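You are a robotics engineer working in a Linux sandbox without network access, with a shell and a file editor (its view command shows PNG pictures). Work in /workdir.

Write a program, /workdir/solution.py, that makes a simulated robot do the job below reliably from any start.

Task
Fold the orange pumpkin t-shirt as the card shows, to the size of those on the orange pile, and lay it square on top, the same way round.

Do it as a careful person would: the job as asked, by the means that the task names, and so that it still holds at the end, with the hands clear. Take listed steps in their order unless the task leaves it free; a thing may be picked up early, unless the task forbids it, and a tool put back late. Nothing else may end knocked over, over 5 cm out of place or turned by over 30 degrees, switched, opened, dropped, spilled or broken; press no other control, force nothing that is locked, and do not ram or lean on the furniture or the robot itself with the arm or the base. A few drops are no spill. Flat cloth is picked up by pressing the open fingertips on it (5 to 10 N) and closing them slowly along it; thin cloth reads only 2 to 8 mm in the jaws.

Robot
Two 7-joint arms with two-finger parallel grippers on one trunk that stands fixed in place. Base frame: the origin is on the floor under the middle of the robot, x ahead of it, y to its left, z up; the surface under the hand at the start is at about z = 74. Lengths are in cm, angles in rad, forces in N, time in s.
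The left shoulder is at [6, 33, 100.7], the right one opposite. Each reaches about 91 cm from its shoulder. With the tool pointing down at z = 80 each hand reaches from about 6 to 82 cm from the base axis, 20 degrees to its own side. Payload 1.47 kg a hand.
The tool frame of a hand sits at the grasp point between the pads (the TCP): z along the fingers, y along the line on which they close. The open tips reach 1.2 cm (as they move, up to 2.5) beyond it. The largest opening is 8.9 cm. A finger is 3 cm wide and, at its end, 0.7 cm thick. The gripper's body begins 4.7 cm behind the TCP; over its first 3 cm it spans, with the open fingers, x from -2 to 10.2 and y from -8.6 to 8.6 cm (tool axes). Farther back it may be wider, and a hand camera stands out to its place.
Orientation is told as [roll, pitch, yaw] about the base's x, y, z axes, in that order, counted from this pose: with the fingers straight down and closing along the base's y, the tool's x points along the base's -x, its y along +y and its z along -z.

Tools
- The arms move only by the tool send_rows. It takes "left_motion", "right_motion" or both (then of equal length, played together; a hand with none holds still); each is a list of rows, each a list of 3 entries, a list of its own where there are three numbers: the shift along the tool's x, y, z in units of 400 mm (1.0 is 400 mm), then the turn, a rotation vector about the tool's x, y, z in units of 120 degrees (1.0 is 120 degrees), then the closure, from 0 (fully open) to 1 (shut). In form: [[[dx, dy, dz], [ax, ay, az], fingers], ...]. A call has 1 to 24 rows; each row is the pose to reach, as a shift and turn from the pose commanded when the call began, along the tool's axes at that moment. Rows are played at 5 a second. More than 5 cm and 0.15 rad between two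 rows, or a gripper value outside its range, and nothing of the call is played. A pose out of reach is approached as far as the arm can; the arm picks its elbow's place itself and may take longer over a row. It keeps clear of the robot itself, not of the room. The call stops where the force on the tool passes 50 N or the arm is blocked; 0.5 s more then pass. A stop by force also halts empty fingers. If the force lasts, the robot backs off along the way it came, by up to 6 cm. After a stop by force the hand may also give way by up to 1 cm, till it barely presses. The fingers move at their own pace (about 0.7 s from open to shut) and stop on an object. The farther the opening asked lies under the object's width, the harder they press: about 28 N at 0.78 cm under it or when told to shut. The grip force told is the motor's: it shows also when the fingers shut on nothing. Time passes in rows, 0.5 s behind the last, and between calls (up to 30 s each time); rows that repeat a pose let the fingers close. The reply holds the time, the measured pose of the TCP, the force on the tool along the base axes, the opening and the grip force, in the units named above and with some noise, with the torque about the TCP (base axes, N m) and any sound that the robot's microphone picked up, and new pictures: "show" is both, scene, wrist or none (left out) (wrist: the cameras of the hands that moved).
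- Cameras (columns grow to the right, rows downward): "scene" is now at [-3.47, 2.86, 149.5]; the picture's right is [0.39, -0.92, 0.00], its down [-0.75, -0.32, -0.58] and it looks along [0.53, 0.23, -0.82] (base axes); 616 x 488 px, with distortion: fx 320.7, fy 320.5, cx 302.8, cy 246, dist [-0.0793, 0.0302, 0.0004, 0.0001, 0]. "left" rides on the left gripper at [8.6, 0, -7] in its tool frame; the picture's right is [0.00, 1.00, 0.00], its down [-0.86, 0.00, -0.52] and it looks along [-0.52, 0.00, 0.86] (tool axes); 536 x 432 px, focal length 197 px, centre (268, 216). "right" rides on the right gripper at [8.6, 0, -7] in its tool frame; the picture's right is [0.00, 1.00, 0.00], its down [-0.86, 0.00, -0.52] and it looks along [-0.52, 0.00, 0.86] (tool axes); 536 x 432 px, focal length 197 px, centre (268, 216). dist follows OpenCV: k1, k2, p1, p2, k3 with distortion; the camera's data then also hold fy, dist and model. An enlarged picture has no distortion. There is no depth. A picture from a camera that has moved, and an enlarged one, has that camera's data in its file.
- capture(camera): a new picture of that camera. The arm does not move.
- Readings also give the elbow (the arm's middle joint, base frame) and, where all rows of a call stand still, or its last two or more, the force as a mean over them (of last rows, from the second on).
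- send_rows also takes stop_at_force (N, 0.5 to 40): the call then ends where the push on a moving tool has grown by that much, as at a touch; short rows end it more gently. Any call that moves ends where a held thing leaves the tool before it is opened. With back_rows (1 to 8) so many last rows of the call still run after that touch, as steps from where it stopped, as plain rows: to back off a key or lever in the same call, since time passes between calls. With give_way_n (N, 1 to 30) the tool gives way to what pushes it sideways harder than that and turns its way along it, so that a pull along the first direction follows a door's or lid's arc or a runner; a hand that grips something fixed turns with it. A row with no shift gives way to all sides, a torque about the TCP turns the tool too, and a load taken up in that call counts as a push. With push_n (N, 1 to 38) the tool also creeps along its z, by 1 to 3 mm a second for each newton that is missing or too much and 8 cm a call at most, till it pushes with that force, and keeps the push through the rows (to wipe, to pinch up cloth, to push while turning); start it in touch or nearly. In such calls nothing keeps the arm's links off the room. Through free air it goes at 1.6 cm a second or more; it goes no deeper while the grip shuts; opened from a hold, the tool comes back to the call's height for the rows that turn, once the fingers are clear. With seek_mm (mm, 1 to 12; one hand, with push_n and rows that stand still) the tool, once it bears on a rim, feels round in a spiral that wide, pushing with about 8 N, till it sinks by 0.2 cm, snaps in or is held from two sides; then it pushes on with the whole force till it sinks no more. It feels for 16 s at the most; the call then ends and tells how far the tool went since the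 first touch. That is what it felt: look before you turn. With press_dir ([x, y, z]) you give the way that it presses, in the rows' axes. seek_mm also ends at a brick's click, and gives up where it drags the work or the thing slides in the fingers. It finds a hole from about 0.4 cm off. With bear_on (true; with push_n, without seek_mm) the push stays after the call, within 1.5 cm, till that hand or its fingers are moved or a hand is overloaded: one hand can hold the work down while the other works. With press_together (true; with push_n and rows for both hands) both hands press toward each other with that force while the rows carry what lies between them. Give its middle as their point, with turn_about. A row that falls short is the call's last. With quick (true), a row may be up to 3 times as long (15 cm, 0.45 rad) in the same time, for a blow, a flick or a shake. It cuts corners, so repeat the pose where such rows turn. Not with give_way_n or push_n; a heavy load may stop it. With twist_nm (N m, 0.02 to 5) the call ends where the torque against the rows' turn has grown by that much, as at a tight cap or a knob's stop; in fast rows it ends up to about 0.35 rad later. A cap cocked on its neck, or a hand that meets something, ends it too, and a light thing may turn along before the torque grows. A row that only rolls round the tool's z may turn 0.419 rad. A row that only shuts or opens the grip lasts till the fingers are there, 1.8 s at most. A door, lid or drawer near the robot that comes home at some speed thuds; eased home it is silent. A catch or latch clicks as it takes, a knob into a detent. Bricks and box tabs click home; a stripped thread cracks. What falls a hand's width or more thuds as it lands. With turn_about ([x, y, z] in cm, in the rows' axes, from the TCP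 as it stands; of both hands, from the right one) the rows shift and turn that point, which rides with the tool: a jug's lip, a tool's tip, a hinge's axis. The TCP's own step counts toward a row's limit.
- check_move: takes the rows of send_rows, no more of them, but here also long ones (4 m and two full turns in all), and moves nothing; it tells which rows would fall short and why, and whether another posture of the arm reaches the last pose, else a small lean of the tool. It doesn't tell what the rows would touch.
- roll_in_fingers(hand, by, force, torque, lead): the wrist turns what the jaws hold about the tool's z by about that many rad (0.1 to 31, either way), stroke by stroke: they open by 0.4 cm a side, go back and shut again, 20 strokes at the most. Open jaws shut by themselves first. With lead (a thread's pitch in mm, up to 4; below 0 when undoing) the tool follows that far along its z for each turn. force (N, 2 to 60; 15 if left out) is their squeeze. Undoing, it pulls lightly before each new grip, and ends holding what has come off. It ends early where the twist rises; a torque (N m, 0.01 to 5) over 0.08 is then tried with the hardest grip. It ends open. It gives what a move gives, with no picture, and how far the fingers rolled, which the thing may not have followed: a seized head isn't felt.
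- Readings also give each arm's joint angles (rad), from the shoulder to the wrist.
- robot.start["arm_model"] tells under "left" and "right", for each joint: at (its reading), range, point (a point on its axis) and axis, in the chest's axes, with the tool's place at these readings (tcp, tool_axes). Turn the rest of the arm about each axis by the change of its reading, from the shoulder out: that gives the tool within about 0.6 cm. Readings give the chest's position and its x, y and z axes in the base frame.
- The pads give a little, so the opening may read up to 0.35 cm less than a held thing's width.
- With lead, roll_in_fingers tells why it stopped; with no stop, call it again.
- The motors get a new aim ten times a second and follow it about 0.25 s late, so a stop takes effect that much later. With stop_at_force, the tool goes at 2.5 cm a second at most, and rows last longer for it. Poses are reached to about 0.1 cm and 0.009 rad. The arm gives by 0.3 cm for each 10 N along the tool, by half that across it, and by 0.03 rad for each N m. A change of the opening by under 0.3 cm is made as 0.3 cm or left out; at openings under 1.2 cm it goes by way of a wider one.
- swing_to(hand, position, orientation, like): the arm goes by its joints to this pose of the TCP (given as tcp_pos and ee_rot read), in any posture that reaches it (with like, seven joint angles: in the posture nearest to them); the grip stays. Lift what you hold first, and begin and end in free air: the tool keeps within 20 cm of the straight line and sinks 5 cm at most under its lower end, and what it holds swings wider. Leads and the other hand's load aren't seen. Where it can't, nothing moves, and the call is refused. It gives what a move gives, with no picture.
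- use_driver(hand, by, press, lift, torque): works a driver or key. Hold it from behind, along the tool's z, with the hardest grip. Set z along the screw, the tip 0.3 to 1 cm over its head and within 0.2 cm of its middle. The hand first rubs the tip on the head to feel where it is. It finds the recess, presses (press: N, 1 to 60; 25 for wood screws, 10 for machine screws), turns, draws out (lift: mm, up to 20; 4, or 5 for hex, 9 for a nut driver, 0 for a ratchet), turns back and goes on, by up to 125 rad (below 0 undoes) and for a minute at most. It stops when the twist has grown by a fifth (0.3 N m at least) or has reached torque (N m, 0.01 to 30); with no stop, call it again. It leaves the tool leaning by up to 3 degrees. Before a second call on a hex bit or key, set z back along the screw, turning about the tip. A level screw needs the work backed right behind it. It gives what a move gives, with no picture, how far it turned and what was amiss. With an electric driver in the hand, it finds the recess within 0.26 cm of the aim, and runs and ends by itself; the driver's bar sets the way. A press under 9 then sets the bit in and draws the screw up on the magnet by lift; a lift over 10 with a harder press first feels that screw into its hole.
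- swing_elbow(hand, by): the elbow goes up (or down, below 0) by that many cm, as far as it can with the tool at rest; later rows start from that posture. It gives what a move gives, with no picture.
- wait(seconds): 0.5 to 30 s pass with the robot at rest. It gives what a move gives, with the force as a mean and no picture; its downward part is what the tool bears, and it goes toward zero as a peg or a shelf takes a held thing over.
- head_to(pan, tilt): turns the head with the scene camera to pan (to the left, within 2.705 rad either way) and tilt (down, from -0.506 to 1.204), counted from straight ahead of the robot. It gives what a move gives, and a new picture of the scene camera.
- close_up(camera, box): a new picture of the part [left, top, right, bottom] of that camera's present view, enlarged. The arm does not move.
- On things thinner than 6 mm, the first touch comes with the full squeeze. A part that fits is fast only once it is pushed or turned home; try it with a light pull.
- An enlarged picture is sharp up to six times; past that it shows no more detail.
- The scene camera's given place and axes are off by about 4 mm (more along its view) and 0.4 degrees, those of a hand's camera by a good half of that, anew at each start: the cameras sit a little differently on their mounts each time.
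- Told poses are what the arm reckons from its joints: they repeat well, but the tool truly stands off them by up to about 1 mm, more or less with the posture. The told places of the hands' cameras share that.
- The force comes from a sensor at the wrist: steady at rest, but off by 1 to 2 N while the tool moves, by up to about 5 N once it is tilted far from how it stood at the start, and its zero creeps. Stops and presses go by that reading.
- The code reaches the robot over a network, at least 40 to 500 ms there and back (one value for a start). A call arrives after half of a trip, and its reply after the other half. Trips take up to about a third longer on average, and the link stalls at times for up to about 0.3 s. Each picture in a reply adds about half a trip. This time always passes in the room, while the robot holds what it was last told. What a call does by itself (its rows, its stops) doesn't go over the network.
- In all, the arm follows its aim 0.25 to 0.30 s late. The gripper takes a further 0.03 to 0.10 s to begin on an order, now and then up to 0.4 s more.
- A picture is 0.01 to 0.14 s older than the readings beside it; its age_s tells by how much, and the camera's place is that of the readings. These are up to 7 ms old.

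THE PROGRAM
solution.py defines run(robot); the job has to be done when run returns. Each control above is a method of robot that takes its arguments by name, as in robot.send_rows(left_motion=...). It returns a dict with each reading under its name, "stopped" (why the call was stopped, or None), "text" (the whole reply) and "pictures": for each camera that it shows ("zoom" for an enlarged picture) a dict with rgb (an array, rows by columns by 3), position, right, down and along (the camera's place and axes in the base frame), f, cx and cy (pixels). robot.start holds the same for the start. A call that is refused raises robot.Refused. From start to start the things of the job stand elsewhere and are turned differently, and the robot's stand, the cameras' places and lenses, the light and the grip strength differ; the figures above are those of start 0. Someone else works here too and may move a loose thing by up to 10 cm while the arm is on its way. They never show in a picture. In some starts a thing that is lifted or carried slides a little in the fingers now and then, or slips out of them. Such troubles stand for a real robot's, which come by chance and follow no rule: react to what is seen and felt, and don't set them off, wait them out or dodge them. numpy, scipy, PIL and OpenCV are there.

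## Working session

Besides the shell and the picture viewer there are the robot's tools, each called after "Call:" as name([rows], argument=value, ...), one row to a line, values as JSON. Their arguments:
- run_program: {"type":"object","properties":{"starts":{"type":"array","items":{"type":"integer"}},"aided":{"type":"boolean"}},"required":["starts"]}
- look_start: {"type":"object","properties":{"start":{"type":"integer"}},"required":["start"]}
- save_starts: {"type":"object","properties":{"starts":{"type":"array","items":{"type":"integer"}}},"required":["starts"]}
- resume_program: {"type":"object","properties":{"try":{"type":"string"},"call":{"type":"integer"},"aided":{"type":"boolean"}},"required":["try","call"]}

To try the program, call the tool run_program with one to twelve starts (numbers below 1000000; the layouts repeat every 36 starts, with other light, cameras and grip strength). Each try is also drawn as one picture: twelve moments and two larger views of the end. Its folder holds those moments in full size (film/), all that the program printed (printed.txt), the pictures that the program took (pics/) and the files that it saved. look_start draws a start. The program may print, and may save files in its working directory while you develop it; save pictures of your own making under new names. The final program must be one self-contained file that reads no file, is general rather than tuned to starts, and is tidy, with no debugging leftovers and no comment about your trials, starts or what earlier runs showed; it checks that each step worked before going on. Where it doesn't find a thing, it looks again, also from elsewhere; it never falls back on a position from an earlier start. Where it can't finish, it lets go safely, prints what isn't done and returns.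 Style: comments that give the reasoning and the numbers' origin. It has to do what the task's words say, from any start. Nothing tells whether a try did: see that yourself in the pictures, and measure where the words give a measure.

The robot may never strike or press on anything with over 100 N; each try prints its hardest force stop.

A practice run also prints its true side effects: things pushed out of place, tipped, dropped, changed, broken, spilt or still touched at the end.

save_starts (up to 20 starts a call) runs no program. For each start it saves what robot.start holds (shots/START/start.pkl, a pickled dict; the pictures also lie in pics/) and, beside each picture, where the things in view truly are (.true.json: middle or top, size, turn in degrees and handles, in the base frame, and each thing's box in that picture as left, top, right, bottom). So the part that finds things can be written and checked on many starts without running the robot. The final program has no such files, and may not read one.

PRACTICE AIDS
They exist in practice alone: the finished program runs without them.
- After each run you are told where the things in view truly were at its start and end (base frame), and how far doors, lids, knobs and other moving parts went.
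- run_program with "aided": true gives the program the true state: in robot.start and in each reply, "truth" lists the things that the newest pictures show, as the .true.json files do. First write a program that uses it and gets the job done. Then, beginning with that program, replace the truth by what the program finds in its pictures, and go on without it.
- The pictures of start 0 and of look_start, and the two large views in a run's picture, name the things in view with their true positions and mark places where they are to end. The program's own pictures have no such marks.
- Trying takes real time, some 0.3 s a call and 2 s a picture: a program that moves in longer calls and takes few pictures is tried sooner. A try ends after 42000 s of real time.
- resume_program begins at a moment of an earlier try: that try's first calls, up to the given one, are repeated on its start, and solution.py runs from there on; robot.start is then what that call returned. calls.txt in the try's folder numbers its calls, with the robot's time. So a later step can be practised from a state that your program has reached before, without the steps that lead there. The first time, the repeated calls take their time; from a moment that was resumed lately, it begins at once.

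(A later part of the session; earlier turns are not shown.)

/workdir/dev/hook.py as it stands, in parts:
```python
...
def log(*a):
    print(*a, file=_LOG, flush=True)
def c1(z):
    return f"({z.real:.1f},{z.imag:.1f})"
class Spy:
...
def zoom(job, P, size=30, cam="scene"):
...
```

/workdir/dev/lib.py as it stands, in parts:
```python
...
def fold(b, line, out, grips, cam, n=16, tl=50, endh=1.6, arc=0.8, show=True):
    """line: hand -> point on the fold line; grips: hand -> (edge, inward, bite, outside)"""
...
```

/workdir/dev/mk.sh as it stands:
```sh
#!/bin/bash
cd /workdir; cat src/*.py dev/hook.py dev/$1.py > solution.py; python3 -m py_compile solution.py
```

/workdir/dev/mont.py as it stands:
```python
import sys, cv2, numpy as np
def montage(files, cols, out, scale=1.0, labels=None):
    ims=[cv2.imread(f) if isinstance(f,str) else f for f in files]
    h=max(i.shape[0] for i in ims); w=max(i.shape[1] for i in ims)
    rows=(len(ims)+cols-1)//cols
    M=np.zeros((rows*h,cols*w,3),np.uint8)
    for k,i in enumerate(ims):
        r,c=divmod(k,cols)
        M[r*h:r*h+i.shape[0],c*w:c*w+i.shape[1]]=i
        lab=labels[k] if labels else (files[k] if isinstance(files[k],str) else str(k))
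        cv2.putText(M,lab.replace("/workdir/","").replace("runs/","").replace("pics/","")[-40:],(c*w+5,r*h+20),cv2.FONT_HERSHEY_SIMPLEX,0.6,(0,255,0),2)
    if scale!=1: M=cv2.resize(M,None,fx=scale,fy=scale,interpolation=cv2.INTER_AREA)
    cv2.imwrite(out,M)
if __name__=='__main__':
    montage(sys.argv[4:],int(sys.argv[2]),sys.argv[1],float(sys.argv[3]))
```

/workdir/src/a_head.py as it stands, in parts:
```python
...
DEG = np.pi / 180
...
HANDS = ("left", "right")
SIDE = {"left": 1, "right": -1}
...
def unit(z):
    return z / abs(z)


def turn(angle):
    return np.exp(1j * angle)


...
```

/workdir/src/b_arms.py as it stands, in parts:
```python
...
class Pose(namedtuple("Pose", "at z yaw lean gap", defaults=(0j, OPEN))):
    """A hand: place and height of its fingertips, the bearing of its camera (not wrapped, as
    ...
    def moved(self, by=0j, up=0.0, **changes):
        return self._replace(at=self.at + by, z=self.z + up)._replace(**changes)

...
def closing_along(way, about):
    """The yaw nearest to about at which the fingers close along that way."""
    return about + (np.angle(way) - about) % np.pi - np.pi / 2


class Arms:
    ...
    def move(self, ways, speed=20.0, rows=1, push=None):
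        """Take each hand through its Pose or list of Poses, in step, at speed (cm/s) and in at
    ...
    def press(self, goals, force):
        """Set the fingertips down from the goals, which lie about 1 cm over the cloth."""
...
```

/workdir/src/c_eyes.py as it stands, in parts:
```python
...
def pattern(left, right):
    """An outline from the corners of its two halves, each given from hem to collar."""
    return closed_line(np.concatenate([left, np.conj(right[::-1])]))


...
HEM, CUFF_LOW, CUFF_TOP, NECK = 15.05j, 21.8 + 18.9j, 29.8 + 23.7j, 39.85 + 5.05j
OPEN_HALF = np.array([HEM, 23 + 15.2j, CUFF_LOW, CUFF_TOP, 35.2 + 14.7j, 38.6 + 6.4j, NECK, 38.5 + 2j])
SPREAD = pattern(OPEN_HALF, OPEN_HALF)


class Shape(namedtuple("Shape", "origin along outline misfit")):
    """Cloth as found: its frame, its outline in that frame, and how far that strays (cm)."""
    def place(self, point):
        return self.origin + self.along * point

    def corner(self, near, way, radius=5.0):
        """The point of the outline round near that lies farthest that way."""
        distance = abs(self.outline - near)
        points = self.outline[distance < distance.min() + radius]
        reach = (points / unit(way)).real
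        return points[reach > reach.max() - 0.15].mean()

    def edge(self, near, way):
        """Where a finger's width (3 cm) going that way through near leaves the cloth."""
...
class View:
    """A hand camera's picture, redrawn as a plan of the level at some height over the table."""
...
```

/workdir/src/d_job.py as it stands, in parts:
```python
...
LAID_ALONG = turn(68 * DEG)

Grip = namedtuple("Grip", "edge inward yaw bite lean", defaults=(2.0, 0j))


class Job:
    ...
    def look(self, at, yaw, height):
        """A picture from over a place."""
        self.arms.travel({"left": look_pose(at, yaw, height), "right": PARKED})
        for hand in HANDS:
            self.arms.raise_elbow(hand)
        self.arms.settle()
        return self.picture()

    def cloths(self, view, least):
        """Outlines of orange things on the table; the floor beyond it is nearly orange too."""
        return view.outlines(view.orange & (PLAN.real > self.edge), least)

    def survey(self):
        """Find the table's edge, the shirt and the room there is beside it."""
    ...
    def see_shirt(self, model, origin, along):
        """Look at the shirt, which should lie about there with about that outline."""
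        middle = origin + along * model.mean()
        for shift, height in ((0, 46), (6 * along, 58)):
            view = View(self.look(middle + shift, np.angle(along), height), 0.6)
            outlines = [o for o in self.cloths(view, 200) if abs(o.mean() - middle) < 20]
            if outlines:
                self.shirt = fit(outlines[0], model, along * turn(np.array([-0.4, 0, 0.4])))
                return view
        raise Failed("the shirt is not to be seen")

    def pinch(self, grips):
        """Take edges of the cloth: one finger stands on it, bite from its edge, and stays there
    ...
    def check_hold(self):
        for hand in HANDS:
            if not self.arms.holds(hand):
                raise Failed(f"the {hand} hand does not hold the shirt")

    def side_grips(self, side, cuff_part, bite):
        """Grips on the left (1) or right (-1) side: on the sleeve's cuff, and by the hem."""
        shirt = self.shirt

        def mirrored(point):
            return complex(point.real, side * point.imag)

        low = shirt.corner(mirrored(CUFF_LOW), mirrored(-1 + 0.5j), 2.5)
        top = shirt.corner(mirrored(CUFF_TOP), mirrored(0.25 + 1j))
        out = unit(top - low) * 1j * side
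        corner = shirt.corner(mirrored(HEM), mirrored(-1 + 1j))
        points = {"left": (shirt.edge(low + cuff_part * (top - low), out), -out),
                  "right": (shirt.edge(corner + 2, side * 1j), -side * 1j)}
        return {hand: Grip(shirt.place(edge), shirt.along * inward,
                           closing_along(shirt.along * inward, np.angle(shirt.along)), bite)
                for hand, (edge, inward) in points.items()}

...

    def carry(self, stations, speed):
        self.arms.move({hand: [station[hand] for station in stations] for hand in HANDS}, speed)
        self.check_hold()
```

View /tmp/a.png

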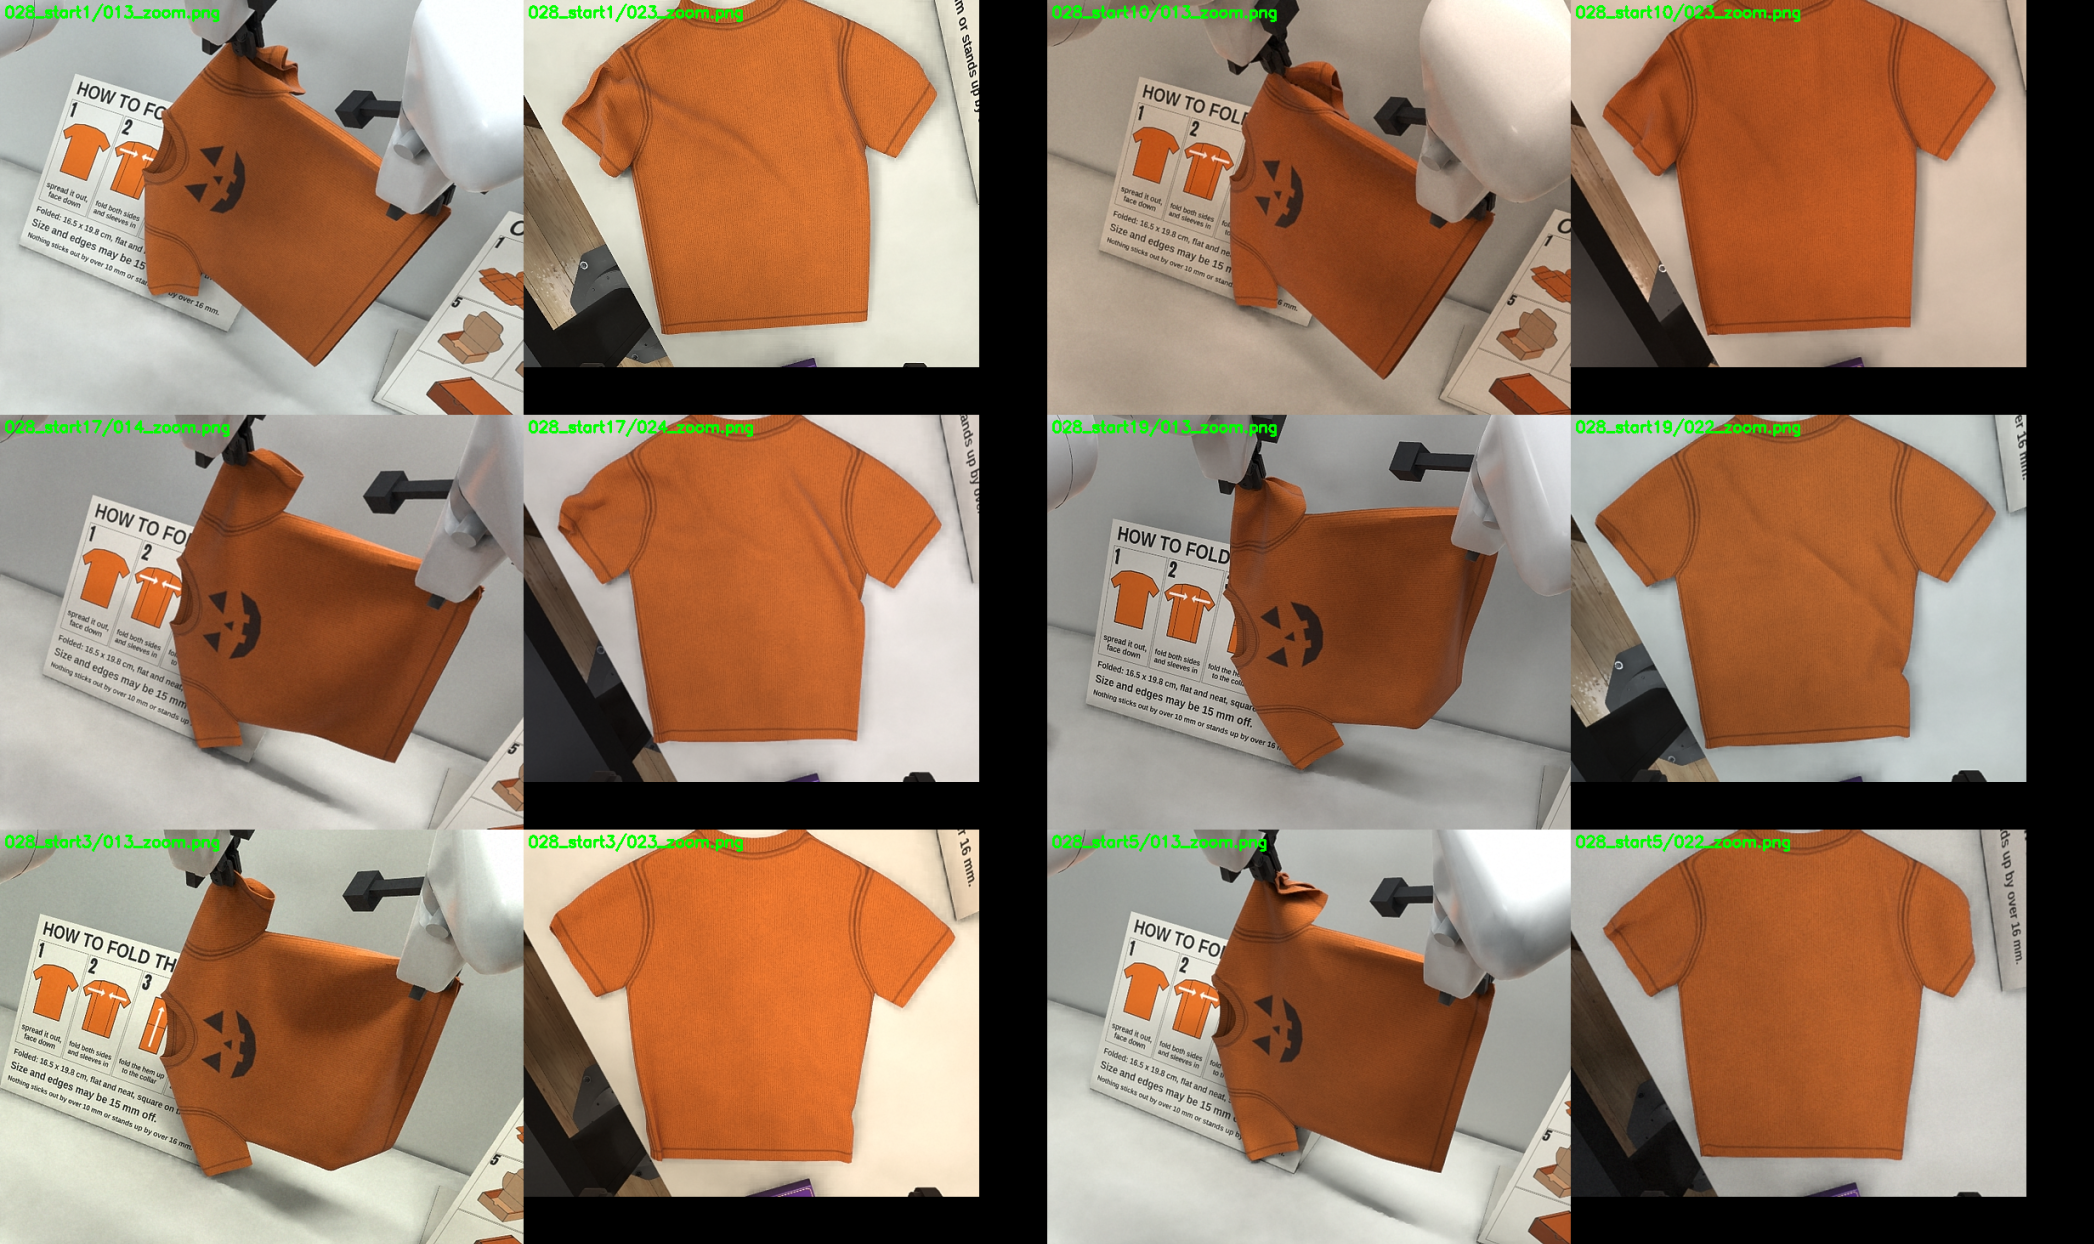

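```bash
cd /workdir
python3 - <<'EOF'
p='src/c_eyes.py'; s=open(p).read()
s=s.replace('''SPREAD = pattern(OPEN_HALF, OPEN_HALF)
''','''WIDTH, LENGTH = 16.8, 19.6  # folded: the card asks for 16.5 x 19.8 cm
FOLDED_HALF = np.array([0.5j * WIDTH, 37.3 + 0.5j * WIDTH, *OPEN_HALF[-3:]])
SPREAD = pattern(OPEN_HALF, OPEN_HALF)
ONE_SIDE_IN = pattern(FOLDED_HALF, OPEN_HALF)
STRIP = pattern(FOLDED_HALF, FOLDED_HALF)
PACKET_HALF = np.append(0.5j * WIDTH, FOLDED_HALF[1:] - NECK.real + LENGTH) - LENGTH / 2
PACKET = pattern(PACKET_HALF, PACKET_HALF)  # counted from its middle
''')
s=s.replace('''    def corner(self, near''','''    def reframed(self, origin, toward):
        """The same cloth in a frame that runs from one of its points toward another."""
        along = unit(toward - origin)
        return Shape(self.place(origin), self.along * along, (self.outline - origin) / along, self.misfit)

    def corner(self, near''')
open(p,'w').write(s)

p='src/d_job.py'; s=open(p).read()
old=s[s.index("    def side_grips(self"):]
new='''    def carry(self, stations, speed):
        self.arms.move({hand: [station[hand] for station in stations] for hand in HANDS}, speed)
        self.check_hold()

    def let_go(self, away):
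        """Open and draw off along the cloth's edge outward, which strokes the pinched lip flat."""
        arms = self.arms
        arms.move({hand: arms.pose[hand].moved(0.8 * away[hand], gap=3) for hand in HANDS}, rows=3)
        arms.move({hand: arms.pose[hand].moved(4 * away[hand], 0.5) for hand in HANDS}, 10)

    def grip(self, near, inward, bite):
        """A grip on the shirt's edge near a point of it, with the camera toward the collar."""
        shirt = self.shirt
        way = shirt.along * unit(inward)
        return Grip(shirt.place(shirt.edge(near, -inward)), way, closing_along(way, np.angle(shirt.along)), bite)

    def flip(self):
        """Lift the shirt by its right side till it hangs, and lay it down toward the robot."""
        arms, shirt = self.arms, self.shirt
        grips = {"left": self.grip(31.4 - 21.2j, -1 + 1j, 2.5), "right": self.grip(2 - HEM, 1j, 2.5)}
        self.pinch(grips)
        # It hangs with the collar end a little low, or the shoulders would curl round.
        first, last = shirt.along * turn(-8 * DEG), LAID_ALONG * turn(8 * DEG)
        origin = complex(self.edge + 15.5, self.limit + 7.5)
        start, end = arms.pose["right"].at, origin + LAID_ALONG * (2 + 12j)
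        span = (arms.pose["left"].at - start) / first
        drop = ((shirt.place(shirt.outline) - start) / first).imag.max()
        swing = np.angle(last / first)
        near = 1j * last

        def both(at, z, swung, rolled, lean):
            """The right hand there, and the left one where the shirt, turned so far, has its grip."""
            poses = {}
            for hand, grip in grips.items():
                offset = span if hand == "left" else 0j
                mirror = -2 * np.angle(grip.inward / (1j * first)) * rolled / 180
                poses[hand] = Pose(
                    at + first * turn(swing * swung) * complex(offset.real, offset.imag * np.cos(rolled * DEG)),
                    z - offset.imag * np.sin(rolled * DEG), grip.yaw + swing * swung + mirror, -near * lean * DEG, 0)
            return poses

        top = end - near * drop
        self.carry([both(start, 2.2, 0, 20, 0), both(start + 3j * first, 10, 0.1, 60, 0),
                    both(0.55 * start + 0.45 * top, 0.85 * drop, 0.7, 80, 25), both(top, drop + 2.5, 1, 90, 40)], 16)
        self.carry([both(end - near * drop * out, drop * high, 1, rolled, lean) for out, high, rolled, lean in (
            (0.82, 0.92, 92, 40), (0.46, 0.53, 110, 30), (0.17, 0.24, 140, 15), (0, 0.07, 180, 0))], 16)
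        self.let_go({hand: -last * np.conj(grip.inward / first) for hand, grip in grips.items()})
        self.see_shirt(SPREAD, origin, LAID_ALONG)

    def fold_side(self, side):
        """Fold the left (1) or right (-1) side in, by its cuff and its hem corner."""
        arms, shirt = self.arms, self.shirt

        def own(point):
            return complex(point.real, side * point.imag)

        # The middle line runs up to the collar: from the hem's middle, or beside the first fold.
        collar = (shirt.corner(NECK, 1 + 0.2j, 2.5) + shirt.corner(NECK.conjugate(), 1 - 0.2j, 2.5)) / 2
        left, right = shirt.edge(3 + (HEM if side > 0 else 0.5j * WIDTH), 1j), shirt.edge(3 - HEM, -1j)
        foot = (left + right) / 2 if side > 0 else left - 0.5j * (WIDTH - TAPER)
        shirt = self.shirt = shirt.reframed(foot - 3, collar)
        grips = {"left": self.grip(own(0.35 * CUFF_LOW + 0.65 * CUFF_TOP), own(-1j * (CUFF_TOP - CUFF_LOW)), 2.0),
                 "right": self.grip(shirt.corner(own(HEM), own(-1 + 1j)) + 2, own(-1j), 2.0)}
        self.pinch(grips)
        stations = []
        for part in eased(14):
            station = {}
            for hand, grip in grips.items():
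                start = arms.pose[hand].at
                point = own((start - shirt.origin) / shirt.along)
                # The bend itself takes up 0.7 cm of the flap.
                radius = point.imag - (WIDTH - TAPER * (1 - point.real / 30)) / 2 - 0.35
                landing = 1.7 if hand == "right" else 2.5 if side > 0 else 3.2
                across = -1j * side * shirt.along
                station[hand] = Pose(
                    start + across * radius * (1 - np.cos(np.pi * part)),
                    0.3 + (landing - 0.3) * part + 0.8 * radius * np.sin(np.pi * part),
                    grip.yaw - 2 * np.angle(grip.inward / across) * part, -across * 25 * DEG * part, 0)
            stations.append(station)
        self.carry(stations, 24)
        self.let_go({hand: -shirt.along * np.conj(grip.inward / shirt.along) for hand, grip in grips.items()})
        self.see_shirt(ONE_SIDE_IN if side > 0 else STRIP, shirt.origin, shirt.along)

    def slide(self, model, points, frames):
        """Press both hands lightly on points of the shirt and slide it through (origin, bearing)s."""
        arms = self.arms

        def pose(hand, origin, bearing, z):
            yaw = bearing - 90 * DEG
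            lean = 15 * DEG * turn(yaw) if hand == "right" else 0j  # keeps the forearms apart
            return Pose(origin + turn(bearing) * points[hand], z, yaw, lean)

        arms.press({hand: pose(hand, self.shirt.origin, np.angle(self.shirt.along), 1.6) for hand in HANDS}, 4)
        arms.move({hand: [pose(hand, *frame, arms.pose[hand].z) for frame in frames] for hand in HANDS}, 10, push=4)
        self.see_shirt(model, frames[-1][0], turn(frames[-1][1]))

    def draw_near(self):
        """Bring the far sleeve away from the card, so that the hand has room over it."""
        self.slide(ONE_SIDE_IN, {"left": 30 - 9j, "right": 8 - 4j},
                   [(complex(self.edge + 11.5, self.limit + 7.5), 85 * DEG)])

    def turn_strip(self):
        """Swing the hem away from the robot, keeping the collar end on the table."""
        self.slide(STRIP, {"left": 30, "right": 8}, [
            (complex(self.edge - 36 * np.cos(bearing) + 12 * np.sin(bearing), self.limit + 7.5 - 4 * np.cos(bearing)),
             bearing) for bearing in np.linspace(100, 180, 5) * DEG])

    def end_grips(self, near, bite):
        """Both hands, back to back, on the end of the shirt that lies away from the robot."""
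        shirt = self.shirt
        ahead = -shirt.along
        return {hand: Grip(shirt.place(shirt.edge(near - 6j * side, -1)), shirt.along,
                           np.angle(ahead) + side * 90 * DEG, bite, -1j * side * ahead * 4 * DEG)
                for hand, side in SIDE.items()}

    def fold_hem(self):
        """Bring the hem up to the collar."""
        arms, shirt = self.arms, self.shirt
        self.pinch(self.end_grips(0, 2.4))
        start = dict(arms.pose)
        crease = shirt.outline.real.max() - LENGTH + V["crease"]
        pull = 4.0

        def station(angle):
            poses = {}
            for hand, pose in start.items():
                radius = crease - ((pose.at - shirt.origin) / shirt.along).real
                poses[hand] = pose.moved(shirt.along * (radius * (1 - np.cos(angle)) - pull),
                                         z=1 + 2.2 * angle / np.pi + 0.85 * radius * np.sin(angle),
                                         lean=pose.lean - shirt.along * 15 * DEG)
            return poses

        self.carry([station(angle * DEG) for angle in range(20, 101, 10)], 12)
        self.carry([station(angle * DEG) for angle in range(110, 181, 10)], 12)
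        self.let_go({hand: shirt.along for hand in HANDS})
        self.see_shirt(PACKET, shirt.place(crease + LENGTH / 2 - pull), shirt.along)


'''
s=s.replace(old,new)
s=s.replace('''Grip = namedtuple("Grip", "edge inward yaw bite lean", defaults=(2.0, 0j))
''','''TAPER = 0.6  # the hem end is folded this much narrower, so that it stays hidden under the front

Grip = namedtuple("Grip", "edge inward yaw bite lean", defaults=(0j,))


def eased(count):
    """Parts of a way, up to 1, that begin and end slowly."""
    part = np.arange(1, count + 1) / count
    return part * part * (3 - 2 * part)
''')
old=s[s.index("        for shift, height in ((0, 46)"):s.index("            outlines = [o for o in self.cloths(view, 200)")]
s=s.replace(old,'''        for shift, height in ((0, 46), (6j, 58)):
            view = View(self.look(middle + shift, 70 * DEG, height), 1.5 if model is PACKET else 0.6)
''')
open(p,'w').write(s)
EOF
cat > dev/t_fold.py <<'EOF'
V = dict(crease=0.0)
class Dev(Job):
    def see_shirt(self, model, origin, along):
        v = Job.see_shirt(self, model, origin, along)
        s = self.shirt; o = s.outline
        log("SEEN", c1(s.origin), f"{np.angle(s.along)/DEG:.1f} off {c1((s.origin-origin)/along)} misfit {s.misfit:.2f} u {o.real.min():.1f}..{o.real.max():.1f} v {o.imag.min():.1f}..{o.imag.max():.1f}")
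        m = s.place(model.mean()); zoom(self, [m.real, m.imag, 74], 26 if model is PACKET else 44, "left")
        return v
def run(robot):
    robot = Spy(robot)
    job = Dev(robot)
    log("face up", job.survey(), job.edge, job.limit)
    p = [t for t in robot.start["truth"] if t["name"].startswith("folded")][0]["centre"]
    job.look(complex(*p[:2]), 0, 36)
    try:
        job.flip(); job.fold_side(1); job.draw_near(); job.fold_side(-1); job.turn_strip(); job.fold_hem()
    except Failed as e: print(e); log(_tb.format_exc())
EOF
dev/mk.sh t_fold
```

```text
(no output)
```

```bash
cd /workdir
python3 - <<'EOF'
s=open('dev/t_fold.py').read()
cls=s[:s.index("def run")]
open('dev/t_res.py','w').write(cls+'''def run(robot):
    robot = Spy(robot)
    job = Dev(robot)
    job.edge, job.limit = 24.6, -10.0
    try:
        job.see_shirt(SPREAD, complex(job.edge + 15, job.limit + 7.5), LAID_ALONG)
        job.fold_side(1); job.draw_near(); job.fold_side(-1); job.turn_strip(); job.fold_hem()
    except Failed as e: print(e); log(_tb.format_exc())
''')
EOF
grep -h "face up" runs/028*/log.txt; tail -3 runs/028_start17/calls.txt | cut -c1-100; dev/mk.sh t_res
```

```text
face up True 34.59999999999991 -6.199999999999591
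face up True 24.799999999999947 -1.7999999999995282
face up True 24.599999999999948 -9.599999999999639
face up True 34.59999999999991 -9.799999999999642
face up True 29.59999999999993 -6.399999999999594
face up True 29.39999999999993 -0.799999999999514
17 39.4 s wait
18 39.6 s capture
19 39.9 s close_up
```

Call:
resume_program(try="028_start17", call=17, aided=true)

```text
start 17: the program ran to its end; ended at 147 s after 55 calls; force stops 0; side effects: none; picture: runs/029_start17/film.png
truly, at the start (base frame, cm): orange pumpkin t-shirt middle [47.2, 30.2, 74.2], its own corners (two of the hem, then the upper outer ends) [[26.1, 44.4, 74.2], [27.3, 14.4, 74.2], [58.2, 7.6, 74.3], [56.4, 53.6, 74.3]], the middle of its top edge [65.2, 30.9, 74.2], 100% lying open; folded pumpkin t-shirt middle [40.9, 64.5, 77.0], turned -85.0 degrees; folded pumpkin t-shirt middle [40.4, 63.9, 75.0], turned -88.0 degrees; fudge bar middle [39.5, -12.5, 75.1], turned -4.0 degrees; orange treat box left inner wall middle [40.0, -24.2, 74.1], turned to 0.0 degrees (shut 90.0, open 0.0); orange treat box left wall top middle [40.0, -26.9, 74.1], turned to 0.0 degrees (shut 90.0, open 0.0)
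truly, at the end (base frame, cm): orange pumpkin t-shirt middle [36.8, 1.1, 75.3], its own corners (two of the hem, then the upper outer ends) [[30.7, 6.9, 77.0], [29.7, -1.1, 76.3], [34.8, 6.6, 74.5], [33.7, -3.5, 75.2]], the middle of its top edge [25.3, 3.2, 74.2], 30% lying open; orange treat box left inner wall middle [40.0, -24.2, 74.1], turned to 0.0 degrees (shut 90.0, open 0.0); orange treat box left wall top middle [40.0, -26.9, 74.1], turned to 0.0 degrees (shut 90.0, open 0.0); orange treat box left front ear middle [32.4, -30.3, 74.1], turned to -0.0 degrees (shut 90.0, open 0.0); orange treat box left outer wall middle [40.0, -29.7, 74.1], turned to -0.0 degrees (shut 90.0, open 0.0); fudge bar middle [39.5, -12.5, 75.1], turned -4.0 degrees; orange treat box left back ear middle [47.6, -30.3, 74.1], turned to 0.0 degrees (shut 90.0, open 0.0); orange treat box front wall middle [32.3, -41.0, 74.1], turned to 0.0 degrees (shut 90.0, open 0.0); orange treat box middle [40.0, -41.0, 74.1], turned -90.0 degrees; orange treat box back wall middle [47.7, -41.0, 74.1], turned to -0.0 degrees (shut 90.0, open 0.0); orange treat box left lid wing middle [55.4, -31.6, 74.1], turned to 0.0 degrees (shut 90.0, open 0.0); orange treat box lid middle [55.2, -41.0, 74.1], turned to -0.0 degrees (shut 90.0, open 0.0); orange treat box right front ear middle [32.4, -51.8, 74.1], turned to -0.0 degrees (shut 90.0, open 0.0); orange treat box right outer wall middle [40.0, -52.3, 74.1], turned to -0.0 degrees (shut 90.0, open 0.0); orange treat box right back ear middle [47.6, -51.8, 74.1], turned to 0.0 degrees (shut 90.0, open 0.0); orange treat box tuck flap middle [62.4, -41.0, 74.1], turned to -0.0 degrees (shut 90.0, open 0.0)
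truly, parts that move: orange treat box left inner wall turns from 90 (shut) to 0 (open) degrees: 0 at the start, 0 to 0 on the way, 0 at the end; orange treat box left wall top turns from 90 (shut) to 0 (open) degrees: 0 at the start, 0 to 0 on the way, 0 at the end; orange treat box left outer wall turns from 90 (shut) to 0 (open) degrees: -0 at the start, -0 to -0 on the way, -0 at the end; orange treat box left front ear turns from 90 (shut) to 0 (open) degrees: -0 at the start, -0 to -0 on the way, -0 at the end; orange treat box left back ear turns from 90 (shut) to 0 (open) degrees: 0 at the start, 0 to 0 on the way, 0 at the end; orange treat box front wall turns from 90 (shut) to 0 (open) degrees: 0 at the start, 0 to 0 on the way, 0 at the end; orange treat box left lid wing turns from 90 (shut) to 0 (open) degrees: 0 at the start, 0 to 0 on the way, 0 at the end; orange treat box back wall turns from 90 (shut) to 0 (open) degrees: -0 at the start, -0 to -0 on the way, -0 at the end
```

```bash
cd /workdir; grep -h "SEEN\|TEXT\|STOP\|REFUSED" runs/029*/log.txt | cut -c1-300; python3 dev/mont.py /tmp/a.png 3 1 runs/029*/pics/*zoom.png
```

```text
SEEN (37.3,-2.5) 68.4 off (-0.8,2.1) misfit 0.95 u 0.8..39.2 v -22.0..21.8
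SEEN (36.6,-2.3) 68.5 off (-0.1,1.0) misfit 0.66 u 0.5..39.3 v -22.7..8.2
SEEN (36.5,-2.2) 82.7 off (0.4,-0.4) misfit 1.12 u 0.3..39.3 v -21.4..7.6
SEEN (37.4,-2.3) 83.1 off (0.0,-0.3) misfit 0.62 u 0.5..39.1 v -8.8..8.4
SEEN (61.0,-2.3) 171.1 off (-0.4,3.8) misfit 1.26 u 1.8..37.8 v -8.6..8.7
SEEN (34.8,1.5) 170.1 off (2.4,0.3) misfit 0.55 u -10.7..10.3 v -8.7..8.3
```

View /tmp/a.png

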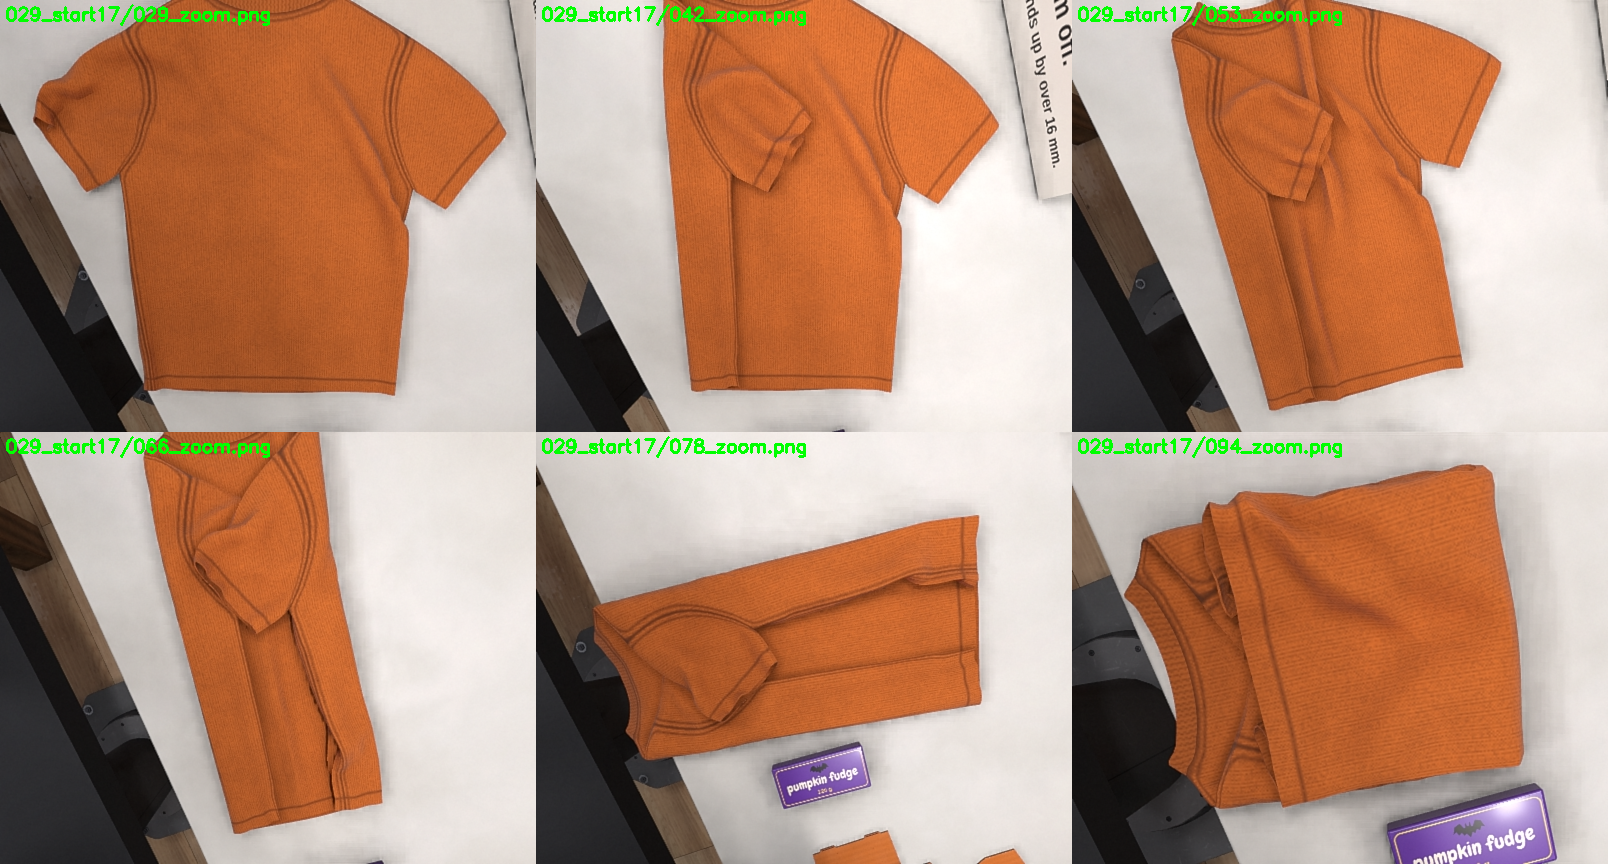

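```bash
cd /workdir; ls; ls src dev; cat src/a_head.py src/b_arms.py
```

```text
__pycache__
dev
pics
runs
shots
solution.py
src
start0
dev:
e1.py
e2.py
e3.py
e4.py
geo.py
hook.py
last.sh
lib.py
mk.sh
mont.py
off.py
t_flip.py
t_fold.py
t_res.py
t_survey.py
top.py
up.py

src:
a_head.py
b_arms.py
c_eyes.py
d_job.py
"""Fold the pumpkin t-shirt as its card shows and lay it square on the pile.

Places on the table are complex numbers x + iy (cm, base frame), so that multiplying by a
unit number turns them. Places on the shirt are u + iv: u runs from the middle of the hem to
the collar and v to the left of that, seen from above. Heights count from the table top.
"""
from collections import namedtuple

import cv2
import numpy as np
from scipy.spatial import cKDTree
from scipy.spatial.transform import Rotation

DEG = np.pi / 180
TABLE = 74.0
OPEN = 8.9
HANDS = ("left", "right")
SIDE = {"left": 1, "right": -1}
SHOULDER = {"left": np.array([6, 33, 100.7]), "right": np.array([6, -33, 100.7])}
TOOL_DOWN = np.diag([-1.0, 1.0, -1.0])  # the tool's axes where ee_rot reads zero
CLEAR = 12.0  # fingertips this high pass over the pile with the shirt on it


class Failed(Exception):
    """A step did not work out."""


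def unit(z):
    return z / abs(z)


def turn(angle):
    return np.exp(1j * angle)


def xy(z):
    return np.stack([np.real(z), np.imag(z)], -1)


# ---------------------------------------------------------------------------- the arms

class Pose(namedtuple("Pose", "at z yaw lean gap", defaults=(0j, OPEN))):
    """A hand: place and height of its fingertips, the bearing of its camera (not wrapped, as
    the wrist cannot spin on), where the fingers point (direction times angle), and the opening."""

    def frame(self):
        """The TCP and the tool's axes."""
        axes = (lean_turn(self.lean) * Rotation.from_euler("z", self.yaw - np.pi)).as_matrix() @ TOOL_DOWN
        tip = np.array([self.at.real, self.at.imag, TABLE + self.z])
        return tip - tip_length(self.gap) * axes[:, 2], axes

    def moved(self, by=0j, up=0.0, **changes):
        return self._replace(at=self.at + by, z=self.z + up)._replace(**changes)

    def toward(self, other, part):
        return Pose(*(a + part * (b - a) for a, b in zip(self, other)))


def lean_turn(lean):
    return Rotation.from_rotvec([lean.imag, -lean.real, 0])


def tip_length(gap):
    """How far the tips reach beyond the TCP; the fingers swing on links (measured by touch)."""
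    return np.interp(gap, [0, 2, 4, 6, OPEN], [2.5, 2.56, 2.43, 2.14, 1.24])


def outward(hand, at):
    return unit(at - complex(*SHOULDER[hand][:2]))


def arm_span(hand, pose):
    """From shoulder to wrist, which lies 24.7 cm behind the TCP and 7.6 cm aside (arm model)."""
    tcp, axes = pose.frame()
    wrist = axes.T @ (tcp - SHOULDER[hand]) - [0, 0, 24.7]
    return np.hypot(np.hypot(*wrist[:2]) - 7.6, wrist[2])


def in_reach(hand, pose, way=None):
    """The pose with its fingers leant outward (or that way) or back, as little as reaching it
    takes. The arm spans 13.4 cm folded and 64.9 cm straight; it is kept off both ends."""
    way = outward(hand, pose.at) if way is None else way
    if arm_span(hand, pose) < 16:
        way = -way
    for angle in np.arange(0, 60 * DEG, DEG):
        leant = pose._replace(lean=pose.lean + angle * way)
        if 16 <= arm_span(hand, leant) <= 63:
            return leant
    raise Failed(f"the {hand} hand cannot reach ({pose.at.real:.0f}, {pose.at.imag:.0f})")


def look_pose(at, yaw, height):
    """The camera at that height over a place; leant so that the fingers hide little round it."""
    pose = Pose(at, height, yaw, 12 * DEG * turn(yaw))
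    tcp, axes = pose.frame()
    camera = tcp + axes @ [8.6, 0, -7]
    return pose.moved(at - complex(*camera[:2]), TABLE + height - camera[2])


def closing_along(way, about):
    """The yaw nearest to about at which the fingers close along that way."""
    return about + (np.angle(way) - about) % np.pi - np.pi / 2


class Arms:
    """Moves the hands through Poses. Rows count from the commanded pose, so that is kept here."""

    def __init__(self, robot):
        self.robot = robot
        self.reading = robot.wait(seconds=0.5)
        self.pose = {hand: self.measured(hand) for hand in HANDS}

    def measured(self, hand):
        rot = Rotation.from_euler("xyz", self.reading[hand + "_ee_rot"])
        fingers = rot.apply([0, 0, -1])
        gap = self.reading[hand + "_finger_gap"]
        tip = self.reading[hand + "_tcp_pos"] + tip_length(gap) * fingers
        at = complex(*tip[:2])
        lean = turn(np.arctan2(fingers[1], fingers[0])) * np.arccos(min(1.0, -fingers[2]))
        yaw = (lean_turn(lean).inv() * rot).as_rotvec()[2] + np.pi
        # The last joint tells which way round the wrist is wound.
        wound = np.angle(outward(hand, at)) + SIDE[hand] * self.reading[hand + "_joint angles"][6]
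        return Pose(at, tip[2] - TABLE, wound + np.angle(turn(yaw - wound)), lean, gap)

    def move(self, ways, speed=20.0, rows=1, push=None):
        """Take each hand through its Pose or list of Poses, in step, at speed (cm/s) and in at
        least so many rows a leg. With push (N) the hands bear down with that force meanwhile."""
        ways = {hand: [self.pose[hand]] + [in_reach(hand, p) for p in ([way] if isinstance(way, Pose) else way)]
                for hand, way in ways.items()}
        steps = []
        for leg in range(1, len(next(iter(ways.values())))):
            count = rows
            for a, b in (way[leg - 1:leg + 1] for way in ways.values()):
                length = max(np.hypot(abs(b.at - a.at), b.z - a.z), np.linalg.norm(b.frame()[0] - a.frame()[0]))
                angle = np.hypot(b.yaw - a.yaw, abs(b.lean - a.lean))
                # Five rows a second; a row may turn 0.15 rad.
                count = max(count, int(np.ceil(max(5 * length / speed, angle / 0.125))))
            steps += [{hand: way[leg - 1].toward(way[leg], (i + 1) / count) for hand, way in ways.items()}
                      for i in range(count)]
        for first in range(0, len(steps), 24):
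            self.send(steps[first:first + 24], push)

    def send(self, steps, push):
        call = {"push_n": push} if push else {}
        for hand in steps[0]:
            origin, axes = self.pose[hand].frame()
            call[hand + "_motion"] = []
            for step in steps:
                tcp, goal = step[hand].frame()
                call[hand + "_motion"].append([
                    (axes.T @ (tcp - origin) / 40).tolist(),
                    (Rotation.from_matrix(axes.T @ goal).as_rotvec() / (120 * DEG)).tolist(),
                    float(np.clip(1 - step[hand].gap / OPEN, 0, 1))])
        self.reading = self.robot.send_rows(**call)
        trouble = self.reading["stopped"]
        for hand, goal in steps[-1].items():
            now = self.measured(hand)
            if push:
                # The hand has crept along its fingers, and the arm gives by 0.03 cm for each N.
                fingers = goal.frame()[1][:, 2]
                crept = (now.z - goal.z) / fingers[2] + 0.03 * self.reading[hand + "_force"][2]
                goal = goal.moved(crept * complex(*fingers[:2]), crept * fingers[2])
            if np.hypot(abs(now.at - goal.at), now.z - goal.z) > 1.2:
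                trouble = trouble or f"the {hand} hand fell short"
            self.pose[hand] = goal
        if trouble:
            for hand in steps[0]:
                self.pose[hand] = self.measured(hand)._replace(gap=self.pose[hand].gap)
            raise Failed(trouble)

    def settle(self):
        """Let the free hands come to rest and take over where they truly are."""
        self.reading = self.robot.wait(seconds=0.5)
        for hand in HANDS:
            now = self.measured(hand)
            self.pose[hand] = self.pose[hand]._replace(at=now.at, z=now.z)

    def travel(self, goals):
        """Bring empty hands to their goals, up and over everything on the table."""
        high = {hand: [p._replace(z=max(p.z, CLEAR)) for p in (self.pose[hand], goal)] + [goal]
                for hand, goal in goals.items()}
        self.move(high)

    def raise_elbow(self, hand):
        """Rows let the elbow wander, till it meets the trunk or the other arm: set it upright."""
        joints = self.reading[hand + "_joint angles"]
        if abs(joints[2]) < 0.9:
            return
        pose = self.pose[hand]
        tcp, axes = pose.frame()
        bearing = np.angle(outward(hand, pose.at))
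        try:
            self.reading = self.robot.swing_to(
                hand=hand, position=tcp.tolist(),
                orientation=Rotation.from_matrix(axes @ TOOL_DOWN).as_euler("xyz").tolist(),
                like=[bearing, -0.3, 0, 2.2, 0, 1.1, SIDE[hand] * (pose.yaw - bearing)])
        except self.robot.Refused:
            return

    def press(self, goals, force):
        """Set the fingertips down from the goals, which lie about 1 cm over the cloth."""
        self.travel(goals)
        for _ in range(4):
            self.move({hand: self.pose[hand] for hand in goals}, rows=5, push=force)
            if all(self.reading[hand + "_force"][2] > 0.6 * force for hand in goals):
                return
        raise Failed("the fingers found nothing to press on")

    def holds(self, hand):
        """Shut on nothing, the jaws read 0; on this cloth 0.1 cm or more."""
        return self.reading[hand + "_finger_gap"] > 0.04
```

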